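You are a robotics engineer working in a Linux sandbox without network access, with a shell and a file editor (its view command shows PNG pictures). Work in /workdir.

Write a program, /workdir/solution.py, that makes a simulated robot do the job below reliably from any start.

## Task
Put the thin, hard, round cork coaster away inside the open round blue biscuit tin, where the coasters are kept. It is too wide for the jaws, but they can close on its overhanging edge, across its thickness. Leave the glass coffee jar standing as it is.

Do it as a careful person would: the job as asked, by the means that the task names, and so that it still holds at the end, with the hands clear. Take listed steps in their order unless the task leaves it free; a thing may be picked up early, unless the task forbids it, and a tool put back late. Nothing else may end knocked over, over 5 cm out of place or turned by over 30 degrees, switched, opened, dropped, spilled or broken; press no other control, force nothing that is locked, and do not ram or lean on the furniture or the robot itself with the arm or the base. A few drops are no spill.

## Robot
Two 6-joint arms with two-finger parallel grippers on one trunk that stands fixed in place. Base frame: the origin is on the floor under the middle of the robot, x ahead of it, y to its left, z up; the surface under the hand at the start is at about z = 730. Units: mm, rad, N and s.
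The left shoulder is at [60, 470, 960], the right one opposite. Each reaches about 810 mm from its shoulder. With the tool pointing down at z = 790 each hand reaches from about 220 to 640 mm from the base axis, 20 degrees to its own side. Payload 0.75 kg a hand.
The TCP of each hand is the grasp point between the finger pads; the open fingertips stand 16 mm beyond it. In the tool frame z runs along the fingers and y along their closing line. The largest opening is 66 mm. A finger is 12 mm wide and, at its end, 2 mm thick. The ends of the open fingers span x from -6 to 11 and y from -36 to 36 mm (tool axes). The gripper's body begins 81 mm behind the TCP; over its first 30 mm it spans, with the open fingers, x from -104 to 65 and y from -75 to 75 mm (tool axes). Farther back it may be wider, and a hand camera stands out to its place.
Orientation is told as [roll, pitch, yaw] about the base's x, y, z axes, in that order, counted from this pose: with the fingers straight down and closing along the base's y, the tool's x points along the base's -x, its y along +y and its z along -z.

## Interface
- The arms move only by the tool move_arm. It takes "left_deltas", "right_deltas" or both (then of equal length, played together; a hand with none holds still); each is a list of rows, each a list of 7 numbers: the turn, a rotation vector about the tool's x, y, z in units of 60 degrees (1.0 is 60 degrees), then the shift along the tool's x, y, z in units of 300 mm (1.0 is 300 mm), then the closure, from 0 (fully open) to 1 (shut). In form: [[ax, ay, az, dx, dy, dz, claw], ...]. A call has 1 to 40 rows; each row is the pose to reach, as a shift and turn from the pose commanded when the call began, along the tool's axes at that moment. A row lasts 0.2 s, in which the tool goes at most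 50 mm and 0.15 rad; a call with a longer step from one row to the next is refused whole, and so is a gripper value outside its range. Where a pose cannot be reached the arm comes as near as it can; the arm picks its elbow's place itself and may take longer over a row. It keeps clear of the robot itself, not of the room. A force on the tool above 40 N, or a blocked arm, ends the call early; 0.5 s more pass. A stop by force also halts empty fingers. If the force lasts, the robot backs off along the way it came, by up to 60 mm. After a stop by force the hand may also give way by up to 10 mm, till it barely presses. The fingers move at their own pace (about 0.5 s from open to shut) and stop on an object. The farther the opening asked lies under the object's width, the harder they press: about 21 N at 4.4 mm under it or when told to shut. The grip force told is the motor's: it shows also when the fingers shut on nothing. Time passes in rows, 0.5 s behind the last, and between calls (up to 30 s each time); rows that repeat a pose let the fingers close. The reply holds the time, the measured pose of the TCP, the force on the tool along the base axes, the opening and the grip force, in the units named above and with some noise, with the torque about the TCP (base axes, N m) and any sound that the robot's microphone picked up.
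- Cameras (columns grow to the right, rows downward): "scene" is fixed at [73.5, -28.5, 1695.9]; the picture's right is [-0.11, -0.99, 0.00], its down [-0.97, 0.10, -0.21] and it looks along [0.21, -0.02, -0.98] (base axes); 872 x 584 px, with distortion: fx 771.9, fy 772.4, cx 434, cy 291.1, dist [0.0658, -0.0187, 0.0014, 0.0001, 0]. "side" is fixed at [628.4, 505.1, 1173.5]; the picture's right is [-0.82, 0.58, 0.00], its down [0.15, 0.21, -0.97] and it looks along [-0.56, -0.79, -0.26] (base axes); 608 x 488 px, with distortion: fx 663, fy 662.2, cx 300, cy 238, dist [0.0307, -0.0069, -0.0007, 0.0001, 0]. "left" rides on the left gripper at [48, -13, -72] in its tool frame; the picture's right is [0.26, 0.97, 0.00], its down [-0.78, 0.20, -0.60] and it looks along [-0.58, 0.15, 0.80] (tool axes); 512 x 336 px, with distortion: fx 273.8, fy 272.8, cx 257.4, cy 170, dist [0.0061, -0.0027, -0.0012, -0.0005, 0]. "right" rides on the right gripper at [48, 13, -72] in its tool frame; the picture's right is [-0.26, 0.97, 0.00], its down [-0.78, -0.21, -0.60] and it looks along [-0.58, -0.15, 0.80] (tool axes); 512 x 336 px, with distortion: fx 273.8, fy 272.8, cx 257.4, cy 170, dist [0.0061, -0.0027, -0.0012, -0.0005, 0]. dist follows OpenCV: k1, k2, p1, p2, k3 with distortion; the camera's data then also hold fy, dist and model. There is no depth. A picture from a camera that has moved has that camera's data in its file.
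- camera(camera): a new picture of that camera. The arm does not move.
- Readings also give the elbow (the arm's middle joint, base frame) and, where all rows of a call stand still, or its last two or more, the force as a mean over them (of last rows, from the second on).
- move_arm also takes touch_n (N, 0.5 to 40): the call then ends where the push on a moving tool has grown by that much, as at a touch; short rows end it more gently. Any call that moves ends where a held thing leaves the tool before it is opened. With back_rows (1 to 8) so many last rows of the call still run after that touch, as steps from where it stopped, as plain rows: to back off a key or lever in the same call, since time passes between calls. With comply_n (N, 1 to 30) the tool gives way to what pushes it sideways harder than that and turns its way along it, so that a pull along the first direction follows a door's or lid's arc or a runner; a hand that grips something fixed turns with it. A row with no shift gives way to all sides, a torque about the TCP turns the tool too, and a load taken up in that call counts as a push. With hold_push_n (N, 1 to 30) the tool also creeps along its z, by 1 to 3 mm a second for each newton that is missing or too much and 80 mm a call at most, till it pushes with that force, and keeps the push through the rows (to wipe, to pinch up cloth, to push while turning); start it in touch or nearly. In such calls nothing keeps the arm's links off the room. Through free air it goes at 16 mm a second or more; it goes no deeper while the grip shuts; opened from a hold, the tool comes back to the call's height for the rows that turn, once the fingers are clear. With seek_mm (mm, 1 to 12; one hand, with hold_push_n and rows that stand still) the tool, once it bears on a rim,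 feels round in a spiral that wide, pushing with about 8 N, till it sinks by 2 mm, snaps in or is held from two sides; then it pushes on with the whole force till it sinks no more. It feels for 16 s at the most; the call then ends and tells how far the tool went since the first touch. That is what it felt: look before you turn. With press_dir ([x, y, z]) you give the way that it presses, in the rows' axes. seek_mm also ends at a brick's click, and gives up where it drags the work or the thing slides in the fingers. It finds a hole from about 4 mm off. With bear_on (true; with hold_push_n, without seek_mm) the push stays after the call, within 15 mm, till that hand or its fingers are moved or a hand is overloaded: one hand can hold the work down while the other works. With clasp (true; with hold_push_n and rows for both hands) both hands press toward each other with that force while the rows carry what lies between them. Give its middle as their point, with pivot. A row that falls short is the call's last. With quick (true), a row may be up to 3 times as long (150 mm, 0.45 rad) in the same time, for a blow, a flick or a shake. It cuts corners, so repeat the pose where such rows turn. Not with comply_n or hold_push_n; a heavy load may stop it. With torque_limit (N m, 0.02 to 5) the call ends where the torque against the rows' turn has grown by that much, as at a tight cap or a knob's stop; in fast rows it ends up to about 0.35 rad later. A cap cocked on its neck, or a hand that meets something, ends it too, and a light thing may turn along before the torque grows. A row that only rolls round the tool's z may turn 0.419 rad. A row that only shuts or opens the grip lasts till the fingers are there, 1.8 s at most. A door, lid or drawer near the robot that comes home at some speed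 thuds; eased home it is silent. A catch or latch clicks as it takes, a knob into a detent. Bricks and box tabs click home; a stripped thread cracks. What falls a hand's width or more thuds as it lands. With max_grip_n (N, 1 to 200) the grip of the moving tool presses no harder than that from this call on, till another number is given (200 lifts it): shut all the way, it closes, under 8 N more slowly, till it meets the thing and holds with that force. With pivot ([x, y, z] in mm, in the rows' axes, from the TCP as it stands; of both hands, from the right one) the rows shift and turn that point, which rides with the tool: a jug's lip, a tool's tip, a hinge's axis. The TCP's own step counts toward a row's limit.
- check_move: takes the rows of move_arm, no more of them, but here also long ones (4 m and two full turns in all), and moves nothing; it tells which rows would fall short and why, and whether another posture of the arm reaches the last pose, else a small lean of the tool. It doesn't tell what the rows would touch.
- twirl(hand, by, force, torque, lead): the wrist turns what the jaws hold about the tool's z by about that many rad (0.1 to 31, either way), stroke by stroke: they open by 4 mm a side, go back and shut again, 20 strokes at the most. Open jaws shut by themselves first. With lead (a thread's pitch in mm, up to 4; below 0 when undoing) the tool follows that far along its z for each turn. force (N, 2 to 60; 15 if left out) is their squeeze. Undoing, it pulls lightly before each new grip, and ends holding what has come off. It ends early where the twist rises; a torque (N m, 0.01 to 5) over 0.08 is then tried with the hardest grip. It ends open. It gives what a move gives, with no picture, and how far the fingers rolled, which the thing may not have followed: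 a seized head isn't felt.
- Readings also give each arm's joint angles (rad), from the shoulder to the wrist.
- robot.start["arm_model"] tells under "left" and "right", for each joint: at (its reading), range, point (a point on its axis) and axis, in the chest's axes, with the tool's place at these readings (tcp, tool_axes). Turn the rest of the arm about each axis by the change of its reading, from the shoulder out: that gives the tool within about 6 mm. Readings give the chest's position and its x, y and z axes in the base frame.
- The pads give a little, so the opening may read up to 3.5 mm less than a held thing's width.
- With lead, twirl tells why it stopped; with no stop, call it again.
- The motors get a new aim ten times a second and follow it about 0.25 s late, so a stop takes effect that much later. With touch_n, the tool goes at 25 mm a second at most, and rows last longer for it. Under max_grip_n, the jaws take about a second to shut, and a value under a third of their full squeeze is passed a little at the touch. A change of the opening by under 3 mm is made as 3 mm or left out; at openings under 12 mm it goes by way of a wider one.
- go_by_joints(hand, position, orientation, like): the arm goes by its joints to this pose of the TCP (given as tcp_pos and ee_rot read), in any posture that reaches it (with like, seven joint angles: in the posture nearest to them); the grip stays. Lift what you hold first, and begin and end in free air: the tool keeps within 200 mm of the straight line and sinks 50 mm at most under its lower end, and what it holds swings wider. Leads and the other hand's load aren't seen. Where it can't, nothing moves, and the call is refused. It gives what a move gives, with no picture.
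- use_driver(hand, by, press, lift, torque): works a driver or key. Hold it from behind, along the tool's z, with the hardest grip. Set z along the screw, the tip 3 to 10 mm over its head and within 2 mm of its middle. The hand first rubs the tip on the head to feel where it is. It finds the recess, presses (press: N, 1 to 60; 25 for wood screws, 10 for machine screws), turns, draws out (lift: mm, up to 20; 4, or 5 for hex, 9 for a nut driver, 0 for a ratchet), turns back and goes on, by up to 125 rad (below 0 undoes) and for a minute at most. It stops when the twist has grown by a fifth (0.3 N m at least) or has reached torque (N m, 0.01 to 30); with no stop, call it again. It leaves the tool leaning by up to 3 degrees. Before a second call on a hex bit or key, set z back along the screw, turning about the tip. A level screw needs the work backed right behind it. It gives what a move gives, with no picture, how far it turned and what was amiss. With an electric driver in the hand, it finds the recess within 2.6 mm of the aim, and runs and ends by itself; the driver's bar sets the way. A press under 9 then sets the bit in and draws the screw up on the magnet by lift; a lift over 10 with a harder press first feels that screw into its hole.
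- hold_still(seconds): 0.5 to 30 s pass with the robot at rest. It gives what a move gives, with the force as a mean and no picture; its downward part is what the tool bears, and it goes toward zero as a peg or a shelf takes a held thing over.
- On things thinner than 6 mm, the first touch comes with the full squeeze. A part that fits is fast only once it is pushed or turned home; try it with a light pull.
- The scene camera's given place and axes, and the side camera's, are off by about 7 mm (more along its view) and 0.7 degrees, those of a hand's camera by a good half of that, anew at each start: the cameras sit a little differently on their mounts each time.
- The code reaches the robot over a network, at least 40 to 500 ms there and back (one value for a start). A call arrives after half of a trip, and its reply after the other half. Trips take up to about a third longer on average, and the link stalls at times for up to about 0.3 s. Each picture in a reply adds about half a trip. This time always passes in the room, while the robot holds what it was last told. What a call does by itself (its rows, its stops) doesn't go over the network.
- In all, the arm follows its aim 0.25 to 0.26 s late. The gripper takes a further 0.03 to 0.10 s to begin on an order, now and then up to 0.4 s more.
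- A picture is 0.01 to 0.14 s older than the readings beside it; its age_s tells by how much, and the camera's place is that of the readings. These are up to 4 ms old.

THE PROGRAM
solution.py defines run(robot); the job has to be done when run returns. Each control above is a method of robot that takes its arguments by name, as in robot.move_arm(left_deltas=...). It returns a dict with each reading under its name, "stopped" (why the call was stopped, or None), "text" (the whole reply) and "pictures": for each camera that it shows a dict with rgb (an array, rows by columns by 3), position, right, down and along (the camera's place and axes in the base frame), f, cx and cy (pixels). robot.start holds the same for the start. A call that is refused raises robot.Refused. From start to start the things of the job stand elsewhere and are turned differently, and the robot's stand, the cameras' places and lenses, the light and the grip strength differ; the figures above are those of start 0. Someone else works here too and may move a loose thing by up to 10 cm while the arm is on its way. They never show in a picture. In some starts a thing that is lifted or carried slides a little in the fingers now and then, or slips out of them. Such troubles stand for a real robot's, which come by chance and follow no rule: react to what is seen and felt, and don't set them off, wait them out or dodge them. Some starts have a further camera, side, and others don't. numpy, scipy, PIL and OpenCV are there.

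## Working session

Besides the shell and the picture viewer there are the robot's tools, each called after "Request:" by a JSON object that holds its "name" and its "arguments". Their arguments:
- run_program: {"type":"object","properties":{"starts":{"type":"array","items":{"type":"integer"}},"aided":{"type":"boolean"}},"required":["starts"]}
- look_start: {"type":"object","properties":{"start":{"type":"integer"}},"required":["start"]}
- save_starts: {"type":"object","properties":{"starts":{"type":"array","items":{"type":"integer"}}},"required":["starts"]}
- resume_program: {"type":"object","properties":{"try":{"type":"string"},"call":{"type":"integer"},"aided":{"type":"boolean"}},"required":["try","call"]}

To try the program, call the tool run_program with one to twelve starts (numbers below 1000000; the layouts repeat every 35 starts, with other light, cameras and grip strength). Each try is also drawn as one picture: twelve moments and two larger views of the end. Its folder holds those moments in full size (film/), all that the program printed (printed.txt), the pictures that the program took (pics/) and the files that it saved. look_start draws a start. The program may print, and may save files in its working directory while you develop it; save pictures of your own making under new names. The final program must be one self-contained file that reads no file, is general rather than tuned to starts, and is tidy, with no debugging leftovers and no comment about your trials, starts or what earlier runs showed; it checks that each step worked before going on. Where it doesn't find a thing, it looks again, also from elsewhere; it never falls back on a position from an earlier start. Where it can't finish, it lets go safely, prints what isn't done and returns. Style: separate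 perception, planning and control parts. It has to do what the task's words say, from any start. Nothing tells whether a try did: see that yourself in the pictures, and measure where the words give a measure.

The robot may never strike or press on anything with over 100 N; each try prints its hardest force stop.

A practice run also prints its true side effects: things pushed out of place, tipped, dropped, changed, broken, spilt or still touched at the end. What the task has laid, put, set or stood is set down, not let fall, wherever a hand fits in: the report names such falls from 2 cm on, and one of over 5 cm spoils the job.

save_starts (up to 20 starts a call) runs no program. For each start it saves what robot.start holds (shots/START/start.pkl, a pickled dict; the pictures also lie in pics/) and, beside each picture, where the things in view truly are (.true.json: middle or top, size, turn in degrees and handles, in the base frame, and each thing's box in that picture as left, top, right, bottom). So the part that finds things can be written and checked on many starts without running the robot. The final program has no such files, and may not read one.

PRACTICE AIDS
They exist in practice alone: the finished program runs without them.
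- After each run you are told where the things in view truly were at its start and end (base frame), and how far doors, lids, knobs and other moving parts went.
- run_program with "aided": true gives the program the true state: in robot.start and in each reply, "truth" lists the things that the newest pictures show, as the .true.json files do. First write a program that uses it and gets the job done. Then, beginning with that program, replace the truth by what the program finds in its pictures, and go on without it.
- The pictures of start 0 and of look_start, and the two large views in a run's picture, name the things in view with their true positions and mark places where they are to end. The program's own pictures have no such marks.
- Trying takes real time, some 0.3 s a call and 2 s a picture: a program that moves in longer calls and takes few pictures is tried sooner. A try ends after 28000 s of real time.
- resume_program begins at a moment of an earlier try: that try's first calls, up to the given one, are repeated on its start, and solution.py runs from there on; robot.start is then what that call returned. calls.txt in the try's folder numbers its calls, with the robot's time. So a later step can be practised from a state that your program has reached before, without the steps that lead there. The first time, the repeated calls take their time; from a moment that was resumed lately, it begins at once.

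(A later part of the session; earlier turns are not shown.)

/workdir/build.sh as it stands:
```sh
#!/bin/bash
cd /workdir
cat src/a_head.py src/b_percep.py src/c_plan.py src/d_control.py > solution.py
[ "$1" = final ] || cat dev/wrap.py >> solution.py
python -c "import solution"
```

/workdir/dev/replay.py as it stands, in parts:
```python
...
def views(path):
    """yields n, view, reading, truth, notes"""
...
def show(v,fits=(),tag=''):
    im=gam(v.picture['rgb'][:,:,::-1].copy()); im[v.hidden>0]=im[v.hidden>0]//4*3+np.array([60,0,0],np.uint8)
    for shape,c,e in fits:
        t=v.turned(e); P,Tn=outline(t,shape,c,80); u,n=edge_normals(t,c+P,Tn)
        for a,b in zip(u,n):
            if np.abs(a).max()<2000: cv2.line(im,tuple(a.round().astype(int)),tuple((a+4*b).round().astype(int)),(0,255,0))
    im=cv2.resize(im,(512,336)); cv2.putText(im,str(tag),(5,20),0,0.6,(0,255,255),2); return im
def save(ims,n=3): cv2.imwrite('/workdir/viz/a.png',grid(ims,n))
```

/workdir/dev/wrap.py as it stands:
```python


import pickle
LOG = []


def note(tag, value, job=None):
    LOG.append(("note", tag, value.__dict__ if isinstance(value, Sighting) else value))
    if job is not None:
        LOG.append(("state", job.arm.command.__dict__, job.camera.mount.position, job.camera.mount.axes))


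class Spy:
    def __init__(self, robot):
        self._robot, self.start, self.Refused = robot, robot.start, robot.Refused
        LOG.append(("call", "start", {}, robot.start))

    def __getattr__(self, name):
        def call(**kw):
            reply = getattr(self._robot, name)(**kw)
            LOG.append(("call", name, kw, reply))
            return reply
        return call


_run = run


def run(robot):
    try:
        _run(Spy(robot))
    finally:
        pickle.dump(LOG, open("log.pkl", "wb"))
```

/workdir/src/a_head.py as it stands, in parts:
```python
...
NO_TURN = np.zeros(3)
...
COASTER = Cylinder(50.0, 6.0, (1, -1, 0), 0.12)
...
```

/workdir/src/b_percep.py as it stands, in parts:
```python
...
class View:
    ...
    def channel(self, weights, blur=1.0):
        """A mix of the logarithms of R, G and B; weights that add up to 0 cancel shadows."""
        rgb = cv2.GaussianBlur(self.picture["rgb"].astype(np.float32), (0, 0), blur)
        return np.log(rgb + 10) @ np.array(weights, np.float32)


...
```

```bash
cd /workdir && SKIP=lid,coaster,early python dev/rep.py runs/011_start* | cut -c1-130
```

```text
== runs/011_start0
 17 t 25.8 tcp[345.  -7. 912.] w48.0 miss     [-0.1 -1.3 -0.6]  coaster[350.0, 68.0, 899.0] tilt0
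 19 t 27.8 tcp[358.  10. 910.] w48.0 miss     [-0.6  2.9  1.8]  coaster[350.0, 68.0, 899.0] tilt0
 19 t 27.8 tcp[358.  10. 910.] w48.0 grip     [ 6.  -0.  51.7]  coaster[350.0, 68.0, 899.0] tilt0
 27 t 38.8 tcp[ 240. -167. 1017.] w5.0 tin      dX[-1.4 -4.5  1.5] E[-1.6 -6.1  1.8] s0.99 v0.46 tin[ 291. -194.]
 29 t 41.2 tcp[ 296. -200. 1004.] w5.0 tin      dX[1.5 0.6 1.3] E[-2.4 -5.6  4.7] s0.97 v0.40 tin[ 291. -194.]
 31 t 43.5 tcp[ 309. -184.  945.] w5.0 tin      dX[0.1 0.6 0.6] E[-2.2 -5.3  4.8] s0.85 v0.30 tin[ 291. -194.]
 33 t 45.6 tcp[ 318. -174.  886.] w5.0 tin      dX[ 3.  -1.7  0.7] E[-2.9 -5.8  4.5] s1.00 v0.13 tin[ 291. -194.]
 35 t 47.6 tcp[ 324. -164.  848.] w5.0 tin      dX[ 2.8 -1.5  0.6] E[-2.9 -6.   5.1] s0.94 v0.11 tin[ 291. -194.]
 37 t 49.1 tcp[ 332. -161.  837.] w5.0 tin      dX[ 1.4 -0.3  0.8] E[-2.5 -5.7  5.3] s0.82 v0.11 tin[ 291. -194.]
 37 t 49.1 tcp[ 332. -161.  837.] w5.0 miss     [-2.8  2.8 -3.8]  coaster[331.0, -144.0, 787.0] tilt76
 38 t 53.6 tcp[ 287. -204.  761.] w60.2 miss     [ 1.7 -0.5  4.6]  coaster[312.0, -170.0, 737.0] tilt0
== runs/011_start12
 17 t 24.7 tcp[222.  60. 909.] w48.1 miss     [-1.3 -0.6 -0.9]  coaster[223.0, 130.0, 899.0] tilt0
 19 t 26.4 tcp[229.  79. 907.] w48.1 miss     [-1.   1.6  0.9]  coaster[223.0, 130.0, 899.0] tilt0
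 19 t 26.4 tcp[229.  79. 907.] w48.1 grip     [ 4.8 -0.  51.3]  coaster[223.0, 130.0, 899.0] tilt0
 27 t 37.1 tcp[ 236. -215. 1016.] w4.9 tin      dX[-0.2  3.  -4. ] E[ 3.9 -1.2  1.6] s0.76 v0.47 tin[ 274. -254.]
 29 t 39.4 tcp[ 281. -247. 1000.] w4.9 tin      dX[-3.2  2.5 -1.3] E[ 3.3 -1.5  1.4] s0.88 v0.40 tin[ 274. -254.]
 31 t 41.5 tcp[ 286. -245.  942.] w4.9 tin      dX[-2.5 -0.6 -0.8] E[ 2.9 -1.3  1.2] s0.91 v0.34 tin[ 274. -254.]
 33 t 43.5 tcp[ 297. -235.  886.] w4.9 tin      dX[-0.2 -5.3 -0.7] E[ 1.7 -1.5  0.4] s1.00 v0.16 tin[ 274. -254.]
 35 t 45.2 tcp[ 312. -229.  849.] w4.9 tin      dX[-0.2 -3.5 -0.9] E[ 1.6 -1.6  0.7] s0.95 v0.12 tin[ 274. -254.]
 37 t 46.8 tcp[ 313. -227.  834.] w4.9 tin      dX[ 1.7 -5.4 -1.2] E[ 1.  -2.1  1. ] s0.89 v0.11 tin[ 274. -254.]
 37 t 46.8 tcp[ 313. -227.  834.] w4.9 miss     [-0.6 -1.8 -2.5]  coaster[317.0, -209.0, 784.0] tilt75
 38 t 50.9 tcp[ 268. -270.  758.] w60.3 miss     [ 3.6 -1.4  6.1]  coaster[289.0, -231.0, 737.0] tilt0
== runs/011_start14
 17 t 22.8 tcp[272.  52. 912.] w47.9 miss     [ 0.7 -0.2  0.7]  coaster[264.0, 130.0, 899.0] tilt0
 19 t 24.4 tcp[280.  69. 912.] w47.9 miss     [0.7 3.5 0.9]  coaster[264.0, 130.0, 899.0] tilt0
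 19 t 24.4 tcp[280.  69. 912.] w47.9 grip     [ 6.4 -0.  53. ]  coaster[264.0, 130.0, 899.0] tilt0
 27 t 34.2 tcp[ 320. -140. 1020.] w5.0 tin      dX[-7.7 -7.1  0.1] E[-3.1 -3.8  0.2] s0.97 v0.43 tin[ 343. -184.]
 29 t 36.3 tcp[ 345. -191.  991.] w5.0 tin      dX[-2.  -1.7 -0.6] E[-2.7 -3.7  2.7] s0.99 v0.43 tin[ 343. -184.]
 31 t 38.0 tcp[ 358. -179.  955.] w5.0 tin      dX[-1.2 -0.2 -0.8] E[-2.3 -3.8  2.7] s0.98 v0.40 tin[ 343. -184.]
 33 t 40.0 tcp[ 368. -169.  886.] w5.0 tin      dX[ 1.6 -1.2 -0.3] E[-2.1 -4.5  2.5] s0.96 v0.17 tin[ 343. -184.]
 35 t 41.5 tcp[ 377. -157.  847.] w5.0 tin      dX[ 2.5 -1.4 -0.5] E[-2.4 -4.7  2.6] s1.00 v0.15 tin[ 343. -184.]
 37 t 42.6 tcp[ 385. -155.  837.] w5.0 tin      dX[ 2.7 -1.2 -0.5] E[-2.5 -4.8  2.9] s0.95 v0.14 tin[ 343. -184.]
 37 t 42.6 tcp[ 385. -155.  837.] w5.0 miss     [-1.2 -0.2 -3.4]  coaster[385.0, -136.0, 784.0] tilt76
 38 t 46.8 tcp[ 342. -194.  759.] w60.1 miss     [-0.6  1.2  5.3]  coaster[362.0, -155.0, 737.0] tilt0
== runs/011_start18
 17 t 28.8 tcp[337. -74. 918.] w48.0 miss     [ 0.2 -2.6 -1.3]  coaster[400.0, -36.0, 899.0] tilt0
 19 t 31.0 tcp[351. -58. 917.] w48.0 miss     [-1.5 -0.3 -0. ]  coaster[400.0, -36.0, 899.0] tilt0
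 19 t 31.0 tcp[351. -58. 917.] w48.0 grip     [ 2.7 -0.  51. ]  coaster[400.0, -36.0, 899.0] tilt0
 27 t 43.4 tcp[ 331. -174. 1022.] w4.8 tin      dX[6.4 4.  0.1] E[0.8 1.7 0.1] s1.00 v0.49 tin[ 364. -215.]
 29 t 46.1 tcp[ 377. -210.  997.] w4.8 tin      dX[ 5.2  6.  -1.8] E[1.2 2.2 0.2] s0.95 v0.38 tin[ 364. -215.]
 31 t 48.7 tcp[ 385. -200.  939.] w4.8 tin      dX[ 4.5  8.8 -0.6] E[1.3 1.8 0.6] s0.97 v0.25 tin[ 364. -215.]
 33 t 51.3 tcp[ 393. -187.  885.] w4.8 tin      dX[ 1.8 10.6 -0.7] E[1.6 1.9 0.6] s1.00 v0.11 tin[ 364. -215.]
 35 t 53.6 tcp[ 401. -179.  845.] w4.8 tin      dX[ 1.6 10.  -1. ] E[0.9 1.6 0.9] s0.94 v0.11 tin[ 364. -215.]
 37 t 55.5 tcp[ 405. -173.  835.] w4.8 tin      dX[ 0.8  9.9 -1.1] E[0.8 1.6 1. ] s0.94 v0.11 tin[ 364. -215.]
 37 t 55.5 tcp[ 405. -173.  835.] w4.8 miss     [-2.9 -0.7 -4.5]  coaster[414.0, -171.0, 786.0] tilt76
 38 t 60.4 tcp[ 359. -215.  756.] w60.0 miss     [1.3 0.8 7.5]  coaster[389.0, -197.0, 737.0] tilt0
== runs/011_start34
 17 t 29.8 tcp[199.  66. 911.] w48.1 miss     [-1.8 -2.3 -1.3]  coaster[214.0, 130.0, 899.0] tilt0
 19 t 32.1 tcp[206.  83. 908.] w48.1 miss     [-1.1  1.6  1.7]  coaster[214.0, 130.0, 899.0] tilt0
 19 t 32.1 tcp[206.  83. 908.] w48.1 grip     [ 4.5 -0.  49.6]  coaster[214.0, 130.0, 899.0] tilt0
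 27 t 45.5 tcp[ 266. -168. 1014.] w4.7 tin      dX[ 4.5  1.6 -1. ] E[ 0.9 -1.5 -0.4] s0.99 v0.44 tin[ 301. -197.]
 29 t 48.1 tcp[ 314. -192. 1000.] w4.7 tin      dX[ 4.7  4.8 -2.9] E[ 1.4 -1.4  0.3] s0.93 v0.37 tin[ 301. -197.]
 31 t 51.0 tcp[ 321. -183.  938.] w4.7 tin      dX[ 3.5  4.9 -3.6] E[ 1.8 -1.4  0.1] s0.93 v0.26 tin[ 301. -197.]
 33 t 53.5 tcp[ 329. -172.  881.] w4.7 tin      dX[ 2.3  5.6 -3.6] E[ 2.  -1.2 -0.2] s0.83 v0.11 tin[ 301. -197.]
 35 t 56.0 tcp[ 337. -160.  841.] w4.7 tin      dX[ 2.3  3.2 -3.7] E[ 1.3 -1.5 -0.3] s1.00 v0.11 tin[ 301. -197.]
 37 t 58.0 tcp[ 340. -155.  836.] w4.9 tin      dX[ 2.5  2.5 -3.9] E[ 1.  -1.6 -0.1] s1.00 v0.11 tin[ 301. -197.]
 37 t 58.0 tcp[ 340. -155.  836.] w4.9 miss     [-5.  -3.1 -8.9]  coaster[345.0, -143.0, 783.0] tilt78
 38 t 63.0 tcp[ 300. -204.  755.] w60.3 miss     [-0.3  0.8  6.3]  coaster[320.0, -171.0, 737.0] tilt0
== runs/011_start6
 17 t 23.0 tcp[ 347. -125.  911.] w47.9 miss     [ 1.4  1.4 -0.6]  coaster[350.0, -42.0, 899.0] tilt0
 19 t 24.5 tcp[ 359. -108.  910.] w47.9 miss     [-0.3  3.   0.1]  coaster[350.0, -42.0, 899.0] tilt0
 19 t 24.5 tcp[ 359. -108.  910.] w47.9 grip     [ 6.  -0.  51.7]  coaster[350.0, -42.0, 899.0] tilt0
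 27 t 34.6 tcp[ 379. -364. 1023.] w5.0 tin      dX[-23.8  -1.5  -1.5] E[-4.1  1.4 -0.6] s0.84 v0.42 tin[ 382. -424.]
 29 t 36.8 tcp[ 367. -428.  988.] w5.0 tin      dX[-12.5   3.   -5.2] E[-4.   1.1  2. ] s1.00 v0.44 tin[ 382. -424.]
 31 t 38.4 tcp[ 386. -427.  944.] w5.0 tin      dX[-7.8  0.9 -3.2] E[-3.7  0.4  1.7] s1.00 v0.37 tin[ 382. -424.]
 33 t 40.3 tcp[ 405. -424.  884.] w5.0 tin      dX[-2.6 -1.1 -1.9] E[-3.3 -1.2  1.2] s1.00 v0.21 tin[ 382. -424.]
 35 t 41.7 tcp[ 423. -424.  846.] w5.0 tin      dX[-1.  -0.2 -1.7] E[-2.9 -1.8  1.3] s0.68 v0.16 tin[ 382. -424.]
 37 t 42.9 tcp[ 430. -424.  832.] w5.0 tin      dX[-0.7  0.4 -1.7] E[-2.9 -1.7  1.2] s0.62 v0.15 tin[ 382. -424.]
 37 t 42.9 tcp[ 430. -424.  832.] w5.0 miss     [ 0.1  1.2 -0.8]  coaster[442.0, -410.0, 785.0] tilt75
 38 t 46.7 tcp[ 376. -428.  761.] w60.5 miss     [-3.4  0.5  1.7]  coaster[410.0, -414.0, 737.0] tilt0
```

```bash
cd /workdir && cp solution.py dev/sol_v1.py && printf 'def run(robot):\n    robot.hold_still(seconds=5)\n' > solution.py
```

```text
(no output)
```

Request:
{"name": "run_program", "arguments": {"starts": [34], "aided": true}}

```text
start 34: the program ran to its end; ended at 6 s after 1 calls; force stops 0; side effects: coffee jar was pushed out of place; picture: runs/012_start34/film.png
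truly, at the start (base frame, mm): coaster middle [201.0, 134.0, 910.0], turned -93.0 degrees; biscuit tin middle [301.0, -197.0, 772.0], turned 166.0 degrees; lid middle [205.0, 129.0, 894.0], turned -90.0 degrees; kettle switch middle [526.0, -246.0, 929.0], turned to -0.0 degrees (shut 0.0, open 14.0); kettle lid middle [540.0, -155.0, 924.0], turned to -0.0 degrees (shut 0.0, open 82.0); coffee jar middle [208.0, 130.0, 822.0], turned -90.0 degrees; cup middle [414.0, 33.0, 767.0], turned -86.0 degrees; saucer middle [413.0, 50.0, 741.0], turned -90.0 degrees; electric kettle middle [535.0, -190.0, 831.0], turned -99.0 degrees; silver sachet middle [537.0, 198.0, 733.0]; matt spoon middle [648.0, 48.0, 805.0], turned -35.0 degrees; matt spoon middle [651.0, 55.0, 802.0], turned -41.0 degrees; wooden cutlery holder middle [639.0, 60.0, 776.0], turned -91.0 degrees; matt fork middle [656.0, 46.0, 806.0], turned -51.0 degrees
truly, at the end (base frame, mm): coaster middle [202.0, 134.0, 910.0], turned -93.0 degrees; biscuit tin middle [301.0, -197.0, 772.0], turned 166.0 degrees; lid middle [206.0, 129.0, 894.0], turned -90.0 degrees; kettle switch middle [526.0, -246.0, 929.0], turned to -0.0 degrees (shut 0.0, open 14.0); kettle lid middle [540.0, -155.0, 924.0], turned to -0.0 degrees (shut 0.0, open 82.0); coffee jar middle [208.0, 130.0, 822.0], turned -90.0 degrees; cup middle [414.0, 33.0, 767.0], turned -86.0 degrees; saucer middle [413.0, 50.0, 741.0], turned -90.0 degrees; electric kettle middle [535.0, -190.0, 831.0], turned -99.0 degrees; silver sachet middle [537.0, 198.0, 733.0]; matt spoon middle [648.0, 48.0, 805.0], turned -35.0 degrees; matt spoon middle [651.0, 55.0, 802.0], turned -41.0 degrees; wooden cutlery holder middle [639.0, 60.0, 776.0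], turned -91.0 degrees; matt fork middle [656.0, 46.0, 806.0], turned -51.0 degrees
truly, parts that move: kettle switch turns from 0 (shut) to 14 (open) degrees: -0 at the start, -0 to -0 on the way, -0 at the end; kettle lid turns from 0 (shut) to 82 (open) degrees: -0 at the start, -0 to -0 on the way, -0 at the end
```

```bash
cd /workdir && ./build.sh
```

```text
(no output)
```

Request:
{"name": "run_program", "arguments": {"starts": [1,2,4,5,8,9,10,11,13,15], "aided": true}}

```text
start 1: the program ran to its end; ended at 18 s after 11 calls; force stops 0; side effects: none; picture: runs/013_start1/film.png
truly, at the start (base frame, mm): coaster middle [270.0, 130.0, 899.0], turned -90.0 degrees; biscuit tin middle [273.0, -87.0, 772.0], turned 152.0 degrees; lid middle [270.0, 130.0, 883.0], turned -90.0 degrees; coffee jar middle [270.0, 130.0, 811.0], turned -90.0 degrees
truly, at the end (base frame, mm): coaster middle [270.0, 130.0, 899.0], turned -90.0 degrees; biscuit tin middle [273.0, -87.0, 772.0], turned 152.0 degrees; lid middle [270.0, 130.0, 883.0], turned -90.0 degrees; coffee jar middle [270.0, 130.0, 811.0], turned -90.0 degrees
the hand camera doesn't see the coaster

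start 2: the program ran to its end; ended at 57 s after 44 calls; force stops 0; side effects: none; picture: runs/013_start2/film.png
truly, at the start (base frame, mm): coaster middle [350.0, 45.0, 899.0], turned -90.0 degrees; biscuit tin middle [326.0, -353.0, 772.0], turned 46.0 degrees; lid middle [350.0, 45.0, 883.0], turned -90.0 degrees; coffee jar middle [350.0, 45.0, 811.0], turned -90.0 degrees; cup middle [564.0, -52.0, 767.0], turned -86.0 degrees; saucer middle [563.0, -35.0, 741.0], turned -90.0 degrees; kettle switch middle [676.0, -331.0, 929.0], turned to -0.0 degrees (shut 0.0, open 14.0); silver sachet middle [537.0, 248.0, 733.0]; kettle lid middle [690.0, -241.0, 924.0], turned to -0.0 degrees (shut 0.0, open 82.0)
truly, at the end (base frame, mm): coaster middle [354.0, -338.0, 737.0], turned -127.0 degrees; biscuit tin middle [326.0, -353.0, 772.0], turned 46.0 degrees; car leaflet middle [559.0, -652.0, 729.0], its own corners [[696.0, -533.0, 729.0], [401.0, -562.0, 729.0], [422.0, -771.0, 729.0], [717.0, -742.0, 730.0]], 100% lying open; lid middle [350.0, 45.0, 883.0], turned -90.0 degrees; kettle switch middle [676.0, -331.0, 929.0], turned to -0.0 degrees (shut 0.0, open 14.0); silver sachet middle [537.0, 248.0, 733.0]
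truly, parts that move: kettle switch turns from 0 (shut) to 14 (open) degrees: -0 at the start, -0 to -0 on the way, -0 at the end; kettle lid turns from 0 (shut) to 82 (open) degrees: -0 at the start, -0 to -0 on the way, -0 at the end

start 4: the program ran to its end; ended at 58 s after 44 calls; force stops 0; side effects: none; picture: runs/013_start4/film.png
truly, at the start (base frame, mm): coaster middle [350.0, 0.0, 899.0], turned -90.0 degrees; biscuit tin middle [296.0, -301.0, 772.0], turned -75.0 degrees; lid middle [350.0, 0.0, 883.0], turned -90.0 degrees; coffee jar middle [350.0, 0.0, 811.0], turned -90.0 degrees; kettle switch middle [676.0, -376.0, 929.0], turned to -0.0 degrees (shut 0.0, open 14.0); cup middle [564.0, -97.0, 767.0], turned -86.0 degrees; kettle lid middle [690.0, -286.0, 924.0], turned to -0.0 degrees (shut 0.0, open 82.0); saucer middle [563.0, -80.0, 741.0], turned -90.0 degrees; silver sachet middle [537.0, 248.0, 733.0]
truly, at the end (base frame, mm): coaster middle [316.0, -280.0, 737.0], turned -116.0 degrees; biscuit tin middle [296.0, -301.0, 772.0], turned -75.0 degrees; car leaflet middle [559.0, -652.0, 729.0], its own corners [[696.0, -533.0, 729.0], [401.0, -562.0, 729.0], [422.0, -771.0, 729.0], [717.0, -742.0, 730.0]], 100% lying open; silver sachet middle [537.0, 248.0, 733.0]
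truly, parts that move: kettle switch turns from 0 (shut) to 14 (open) degrees: -0 at the start, -0 to -0 on the way, -0 at the end; kettle lid turns from 0 (shut) to 82 (open) degrees: -0 at the start, -0 to -0 on the way, -0 at the end

start 5: the program ran to its end; ended at 20 s after 11 calls; force stops 0; side effects: none; picture: runs/013_start5/film.png
truly, at the start (base frame, mm): coaster middle [400.0, 94.0, 899.0], turned -90.0 degrees; biscuit tin middle [332.0, -305.0, 772.0], turned 107.0 degrees; lid middle [400.0, 94.0, 883.0], turned -90.0 degrees; coffee jar middle [400.0, 94.0, 811.0], turned -90.0 degrees; kettle switch middle [726.0, -282.0, 929.0], turned to -0.0 degrees (shut 0.0, open 14.0); cup middle [614.0, -3.0, 767.0], turned -86.0 degrees; kettle lid middle [740.0, -191.0, 924.0], turned to -0.0 degrees (shut 0.0, open 82.0)
truly, at the end (base frame, mm): coaster middle [400.0, 94.0, 899.0], turned -90.0 degrees; biscuit tin middle [332.0, -305.0, 772.0], turned 107.0 degrees; lid middle [400.0, 94.0, 883.0], turned -90.0 degrees; coffee jar middle [400.0, 94.0, 811.0], turned -90.0 degrees; cup middle [614.0, -3.0, 767.0], turned -86.0 degrees; saucer middle [613.0, 14.0, 741.0], turned -90.0 degrees; kettle lid middle [740.0, -191.0, 924.0], turned to -0.0 degrees (shut 0.0, open 82.0); kettle switch middle [726.0, -282.0, 929.0], turned to -0.0 degrees (shut 0.0, open 14.0); electric kettle middle [735.0, -226.0, 831.0], turned -99.0 degrees
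truly, parts that move: kettle switch turns from 0 (shut) to 14 (open) degrees: -0 at the start, -0 to -0 on the way, -0 at the end; kettle lid turns from 0 (shut) to 82 (open) degrees: -0 at the start, -0 to -0 on the way, -0 at the end
the hand camera doesn't see the coaster

start 8: the program ran to its end; ended at 62 s after 44 calls; force stops 0; side effects: none; picture: runs/013_start8/film.png
truly, at the start (base frame, mm): coaster middle [289.0, 130.0, 899.0], turned -90.0 degrees; biscuit tin middle [345.0, -273.0, 772.0], turned 87.0 degrees; lid middle [289.0, 130.0, 883.0], turned -90.0 degrees; coffee jar middle [289.0, 130.0, 811.0], turned -90.0 degrees; cup middle [503.0, 33.0, 767.0], turned -86.0 degrees; kettle switch middle [615.0, -246.0, 929.0], turned to -0.0 degrees (shut 0.0, open 14.0); saucer middle [502.0, 50.0, 741.0], turned -90.0 degrees; kettle lid middle [629.0, -155.0, 924.0], turned to -0.0 degrees (shut 0.0, open 82.0); silver sachet middle [537.0, 198.0, 733.0]; electric kettle middle [624.0, -190.0, 831.0], turned -99.0 degrees; matt spoon middle [736.0, 48.0, 805.0], turned -35.0 degrees; wooden cutlery holder middle [727.0, 60.0, 776.0], turned -91.0 degrees
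truly, at the end (base frame, mm): coaster middle [367.0, -262.0, 737.0], turned -122.0 degrees; biscuit tin middle [345.0, -273.0, 772.0], turned 87.0 degrees; lid middle [289.0, 130.0, 883.0], turned -90.0 degrees; coffee jar middle [289.0, 130.0, 811.0], turned -90.0 degrees; car leaflet middle [559.0, -702.0, 729.0], its own corners [[696.0, -583.0, 729.0], [401.0, -612.0, 729.0], [422.0, -821.0, 729.0], [717.0, -792.0, 730.0]], 100% lying open; kettle switch middle [615.0, -246.0, 929.0], turned to -0.0 degrees (shut 0.0, open 14.0)
truly, parts that move: kettle switch turns from 0 (shut) to 14 (open) degrees: -0 at the start, -0 to -0 on the way, -0 at the end; kettle lid turns from 0 (shut) to 82 (open) degrees: -0 at the start, -0 to -0 on the way, -0 at the end

start 9: the program ran to its end; ended at 56 s after 44 calls; force stops 0; side effects: none; picture: runs/013_start9/film.png
truly, at the start (base frame, mm): coaster middle [428.0, 130.0, 899.0], turned -90.0 degrees; biscuit tin middle [508.0, -237.0, 772.0], turned 39.0 degrees; lid middle [428.0, 130.0, 883.0], turned -90.0 degrees; coffee jar middle [428.0, 130.0, 811.0], turned -90.0 degrees; cup middle [642.0, 33.0, 767.0], turned -86.0 degrees; saucer middle [641.0, 50.0, 741.0], turned -90.0 degrees
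truly, at the end (base frame, mm): coaster middle [532.0, -223.0, 737.0], turned -127.0 degrees; biscuit tin middle [508.0, -237.0, 772.0], turned 39.0 degrees; lid middle [428.0, 130.0, 883.0], turned -90.0 degrees; coffee jar middle [428.0, 130.0, 811.0], turned -90.0 degrees
truly, parts that move: kettle lid turns from 0 (shut) to 82 (open) degrees: -0 at the start, -0 to -0 on the way, -0 at the end; kettle switch turns from 0 (shut) to 14 (open) degrees: -0 at the start, -0 to -0 on the way, -0 at the end

start 10: the program ran to its end; ended at 66 s after 44 calls; force stops 0; side effects: none; picture: runs/013_start10/film.png
truly, at the start (base frame, mm): coaster middle [350.0, 171.0, 899.0], turned -90.0 degrees; biscuit tin middle [284.0, -197.0, 772.0], turned 73.0 degrees; lid middle [350.0, 171.0, 883.0], turned -90.0 degrees; coffee jar middle [350.0, 171.0, 811.0], turned -90.0 degrees; cup middle [564.0, 74.0, 767.0], turned -86.0 degrees; saucer middle [563.0, 91.0, 741.0], turned -90.0 degrees; silver sachet middle [537.0, 298.0, 733.0]; kettle switch middle [676.0, -205.0, 929.0], turned to -0.0 degrees (shut 0.0, open 14.0); kettle lid middle [690.0, -114.0, 924.0], turned to -0.0 degrees (shut 0.0, open 82.0)
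truly, at the end (base frame, mm): coaster middle [305.0, -176.0, 737.0], turned -104.0 degrees; biscuit tin middle [284.0, -197.0, 772.0], turned 73.0 degrees; lid middle [350.0, 171.0, 883.0], turned -90.0 degrees; coffee jar middle [350.0, 171.0, 811.0], turned -90.0 degrees; car leaflet middle [559.0, -602.0, 729.0], its own corners [[696.0, -483.0, 729.0], [401.0, -512.0, 729.0], [422.0, -721.0, 729.0], [717.0, -692.0, 730.0]], 100% lying open; silver sachet middle [537.0, 298.0, 733.0]; orange sachet middle [460.0, -850.0, 732.0]
truly, parts that move: kettle switch turns from 0 (shut) to 14 (open) degrees: -0 at the start, -0 to -0 on the way, -0 at the end; kettle lid turns from 0 (shut) to 82 (open) degrees: -0 at the start, -0 to -0 on the way, -0 at the end

start 11: the program ran to its end; ended at 61 s after 44 calls; force stops 0; side effects: none; picture: runs/013_start11/film.png
truly, at the start (base frame, mm): coaster middle [294.0, 130.0, 899.0], turned -90.0 degrees; biscuit tin middle [365.0, -259.0, 772.0], turned -78.0 degrees; lid middle [294.0, 130.0, 883.0], turned -90.0 degrees; coffee jar middle [294.0, 130.0, 811.0], turned -90.0 degrees; cup middle [508.0, 33.0, 767.0], turned -86.0 degrees; kettle switch middle [620.0, -246.0, 929.0], turned to -0.0 degrees (shut 0.0, open 14.0); saucer middle [507.0, 50.0, 741.0], turned -90.0 degrees; kettle lid middle [634.0, -155.0, 924.0], turned to -0.0 degrees (shut 0.0, open 82.0); silver sachet middle [537.0, 198.0, 733.0]; electric kettle middle [629.0, -190.0, 831.0], turned -99.0 degrees
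truly, at the end (base frame, mm): coaster middle [395.0, -247.0, 737.0], turned -122.0 degrees; biscuit tin middle [365.0, -259.0, 772.0], turned -78.0 degrees; lid middle [294.0, 130.0, 883.0], turned -90.0 degrees; coffee jar middle [294.0, 130.0, 811.0], turned -90.0 degrees; car leaflet middle [559.0, -702.0, 729.0], its own corners [[696.0, -583.0, 729.0], [401.0, -612.0, 729.0], [422.0, -821.0, 729.0], [717.0, -792.0, 730.0]], 100% lying open; kettle switch middle [620.0, -246.0, 929.0], turned to -0.0 degrees (shut 0.0, open 14.0)
truly, parts that move: kettle switch turns from 0 (shut) to 14 (open) degrees: -0 at the start, -0 to -0 on the way, -0 at the end; kettle lid turns from 0 (shut) to 82 (open) degrees: -0 at the start, -0 to -0 on the way, -0 at the end

start 13: the program ran to its end; ended at 74 s after 44 calls; force stops 0; side effects: none; picture: runs/013_start13/film.png
truly, at the start (base frame, mm): coaster middle [350.0, 34.0, 899.0], turned -90.0 degrees; biscuit tin middle [390.0, -255.0, 772.0], turned 85.0 degrees; lid middle [350.0, 34.0, 883.0], turned -90.0 degrees; coffee jar middle [350.0, 34.0, 811.0], turned -90.0 degrees; kettle switch middle [676.0, -342.0, 929.0], turned to -0.0 degrees (shut 0.0, open 14.0); kettle lid middle [690.0, -251.0, 924.0], turned to -0.0 degrees (shut 0.0, open 82.0); cup middle [564.0, -63.0, 767.0], turned -86.0 degrees; silver sachet middle [537.0, 198.0, 733.0]; saucer middle [563.0, -46.0, 741.0], turned -90.0 degrees; electric kettle middle [685.0, -286.0, 831.0], turned -99.0 degrees
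truly, at the end (base frame, mm): coaster middle [412.0, -237.0, 737.0], turned -120.0 degrees; biscuit tin middle [390.0, -255.0, 772.0], turned 85.0 degrees; car leaflet middle [559.0, -702.0, 729.0], its own corners [[696.0, -583.0, 729.0], [401.0, -612.0, 729.0], [422.0, -821.0, 729.0], [717.0, -792.0, 730.0]], 100% lying open; kettle switch middle [676.0, -342.0, 929.0], turned to -0.0 degrees (shut 0.0, open 14.0); lid middle [350.0, 34.0, 883.0], turned -90.0 degrees
truly, parts that move: kettle switch turns from 0 (shut) to 14 (open) degrees: -0 at the start, -0 to -0 on the way, -0 at the end; kettle lid turns from 0 (shut) to 82 (open) degrees: -0 at the start, -0 to -0 on the way, -0 at the end

start 15: the program ran to its end; ended at 67 s after 44 calls; force stops 0; side effects: none; picture: runs/013_start15/film.png
truly, at the start (base frame, mm): coaster middle [350.0, 56.0, 899.0], turned -90.0 degrees; biscuit tin middle [388.0, -314.0, 772.0], turned -10.0 degrees; lid middle [350.0, 56.0, 883.0], turned -90.0 degrees; coffee jar middle [350.0, 56.0, 811.0], turned -90.0 degrees; cup middle [564.0, -41.0, 767.0], turned -86.0 degrees; saucer middle [563.0, -24.0, 741.0], turned -90.0 degrees; silver sachet middle [537.0, 198.0, 733.0]; kettle switch middle [676.0, -320.0, 929.0], turned to -0.0 degrees (shut 0.0, open 14.0); kettle lid middle [690.0, -230.0, 924.0], turned to -0.0 degrees (shut 0.0, open 82.0)
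truly, at the end (base frame, mm): coaster middle [414.0, -297.0, 737.0], turned -124.0 degrees; biscuit tin middle [388.0, -314.0, 772.0], turned -10.0 degrees; lid middle [350.0, 56.0, 883.0], turned -90.0 degrees; car leaflet middle [559.0, -702.0, 729.0], its own corners [[696.0, -583.0, 729.0], [401.0, -612.0, 729.0], [422.0, -821.0, 729.0], [717.0, -792.0, 730.0]], 100% lying open; kettle switch middle [676.0, -320.0, 929.0], turned to -0.0 degrees (shut 0.0, open 14.0)
truly, parts that move: kettle switch turns from 0 (shut) to 14 (open) degrees: -0 at the start, -0 to -0 on the way, -0 at the end; kettle lid turns from 0 (shut) to 82 (open) degrees: -0 at the start, -0 to -0 on the way, -0 at the end
```

```bash
cd /workdir/dev; python - <<'EOF'
from replay import *
np.set_printoptions(suppress=True,precision=1,linewidth=200)
V=views('../runs/011_start34')
for n,e in list(V.items())[:7]: print(n,e['reading']['clock'],e['reading']['right_tcp_pos'],e['truth']['coffee jar']['centre'],e['truth']['coffee jar'].get('tilt'))
ims=[show(V[4]['view'],tag='34'),show(V[11]['view'],tag='34')]
for s in (1,5):
    V=views(f'../runs/013_start{s}')
    e=V[11]; v=e['view']; tr=np.array(e['truth']['coaster']['centre']); print(e['reading']['right_tcp_pos'],e['reading']['right_joint angles'],e['reading']['text'][-420:-100])
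    ims.append(show(v,[(COASTER,tr,NO_TURN)],s))
    c=v.channel(COASTER.colour); ims.append(cv2.cvtColor(np.clip(128+c*300,0,255).astype(np.uint8),cv2.COLOR_GRAY2BGR))
save(ims,2)
EOF
```

```text
3 7.9 [332.1, -560.9, 1053.8] [223.0, 130.0, 811.0] 0
4 7.9 [332.1, -560.9, 1053.8] [223.0, 130.0, 811.0] 0
5 7.9 [332.1, -560.9, 1053.8] [223.0, 130.0, 811.0] 0
10 20.8 [170.1, -0.4, 981.8] [223.0, 130.0, 811.0] 0
11 20.8 [170.1, -0.4, 981.8] [223.0, 130.0, 811.0] 0
13 24.3 [170.2, 16.6, 931.9] [223.0, 130.0, 811.0] 0
15 27.0 [173.4, 44.0, 915.6] [223.0, 130.0, 811.0] 0
[244.6, 0.8, 1373.6] [1.196, 0.103, 0.0, 0.766, 0.005, 1.07, 1.571] 373.6]
right_ee_rot: [1.201, 0.003, -0.374]
right_ft_force: [7.6, 17.7, 21.3]
right_moment: [-0.38, 0.22, 0.08]
right_width: 66.1
right_grasp_force: 0.0
right_joint angles: [1.196, 0.103, 0.0, 0.766, 0.005, 1.07, 1.571]
right_elbow: [93.2, -386.0, 1252.1]
right joints allow a turn about the tool's z of: [1.396, -4.538]
[394.2, -112.3, 996.0] [0.817, 0.019, 0.0, 2.142, -0.087, -0.091, 1.653] , 996.0]
right_ee_rot: [1.07, 0.0, -0.747]
right_ft_force: [0.9, 0.7, 7.2]
right_moment: [-0.3, 0.24, -0.05]
right_width: 65.9
right_grasp_force: 0.1
right_joint angles: [0.817, 0.019, 0.0, 2.142, -0.087, -0.091, 1.653]
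right_elbow: [104.9, -423.1, 1258.9]
right joints allow a turn about the tool's z of: [1.571, -4.712
```

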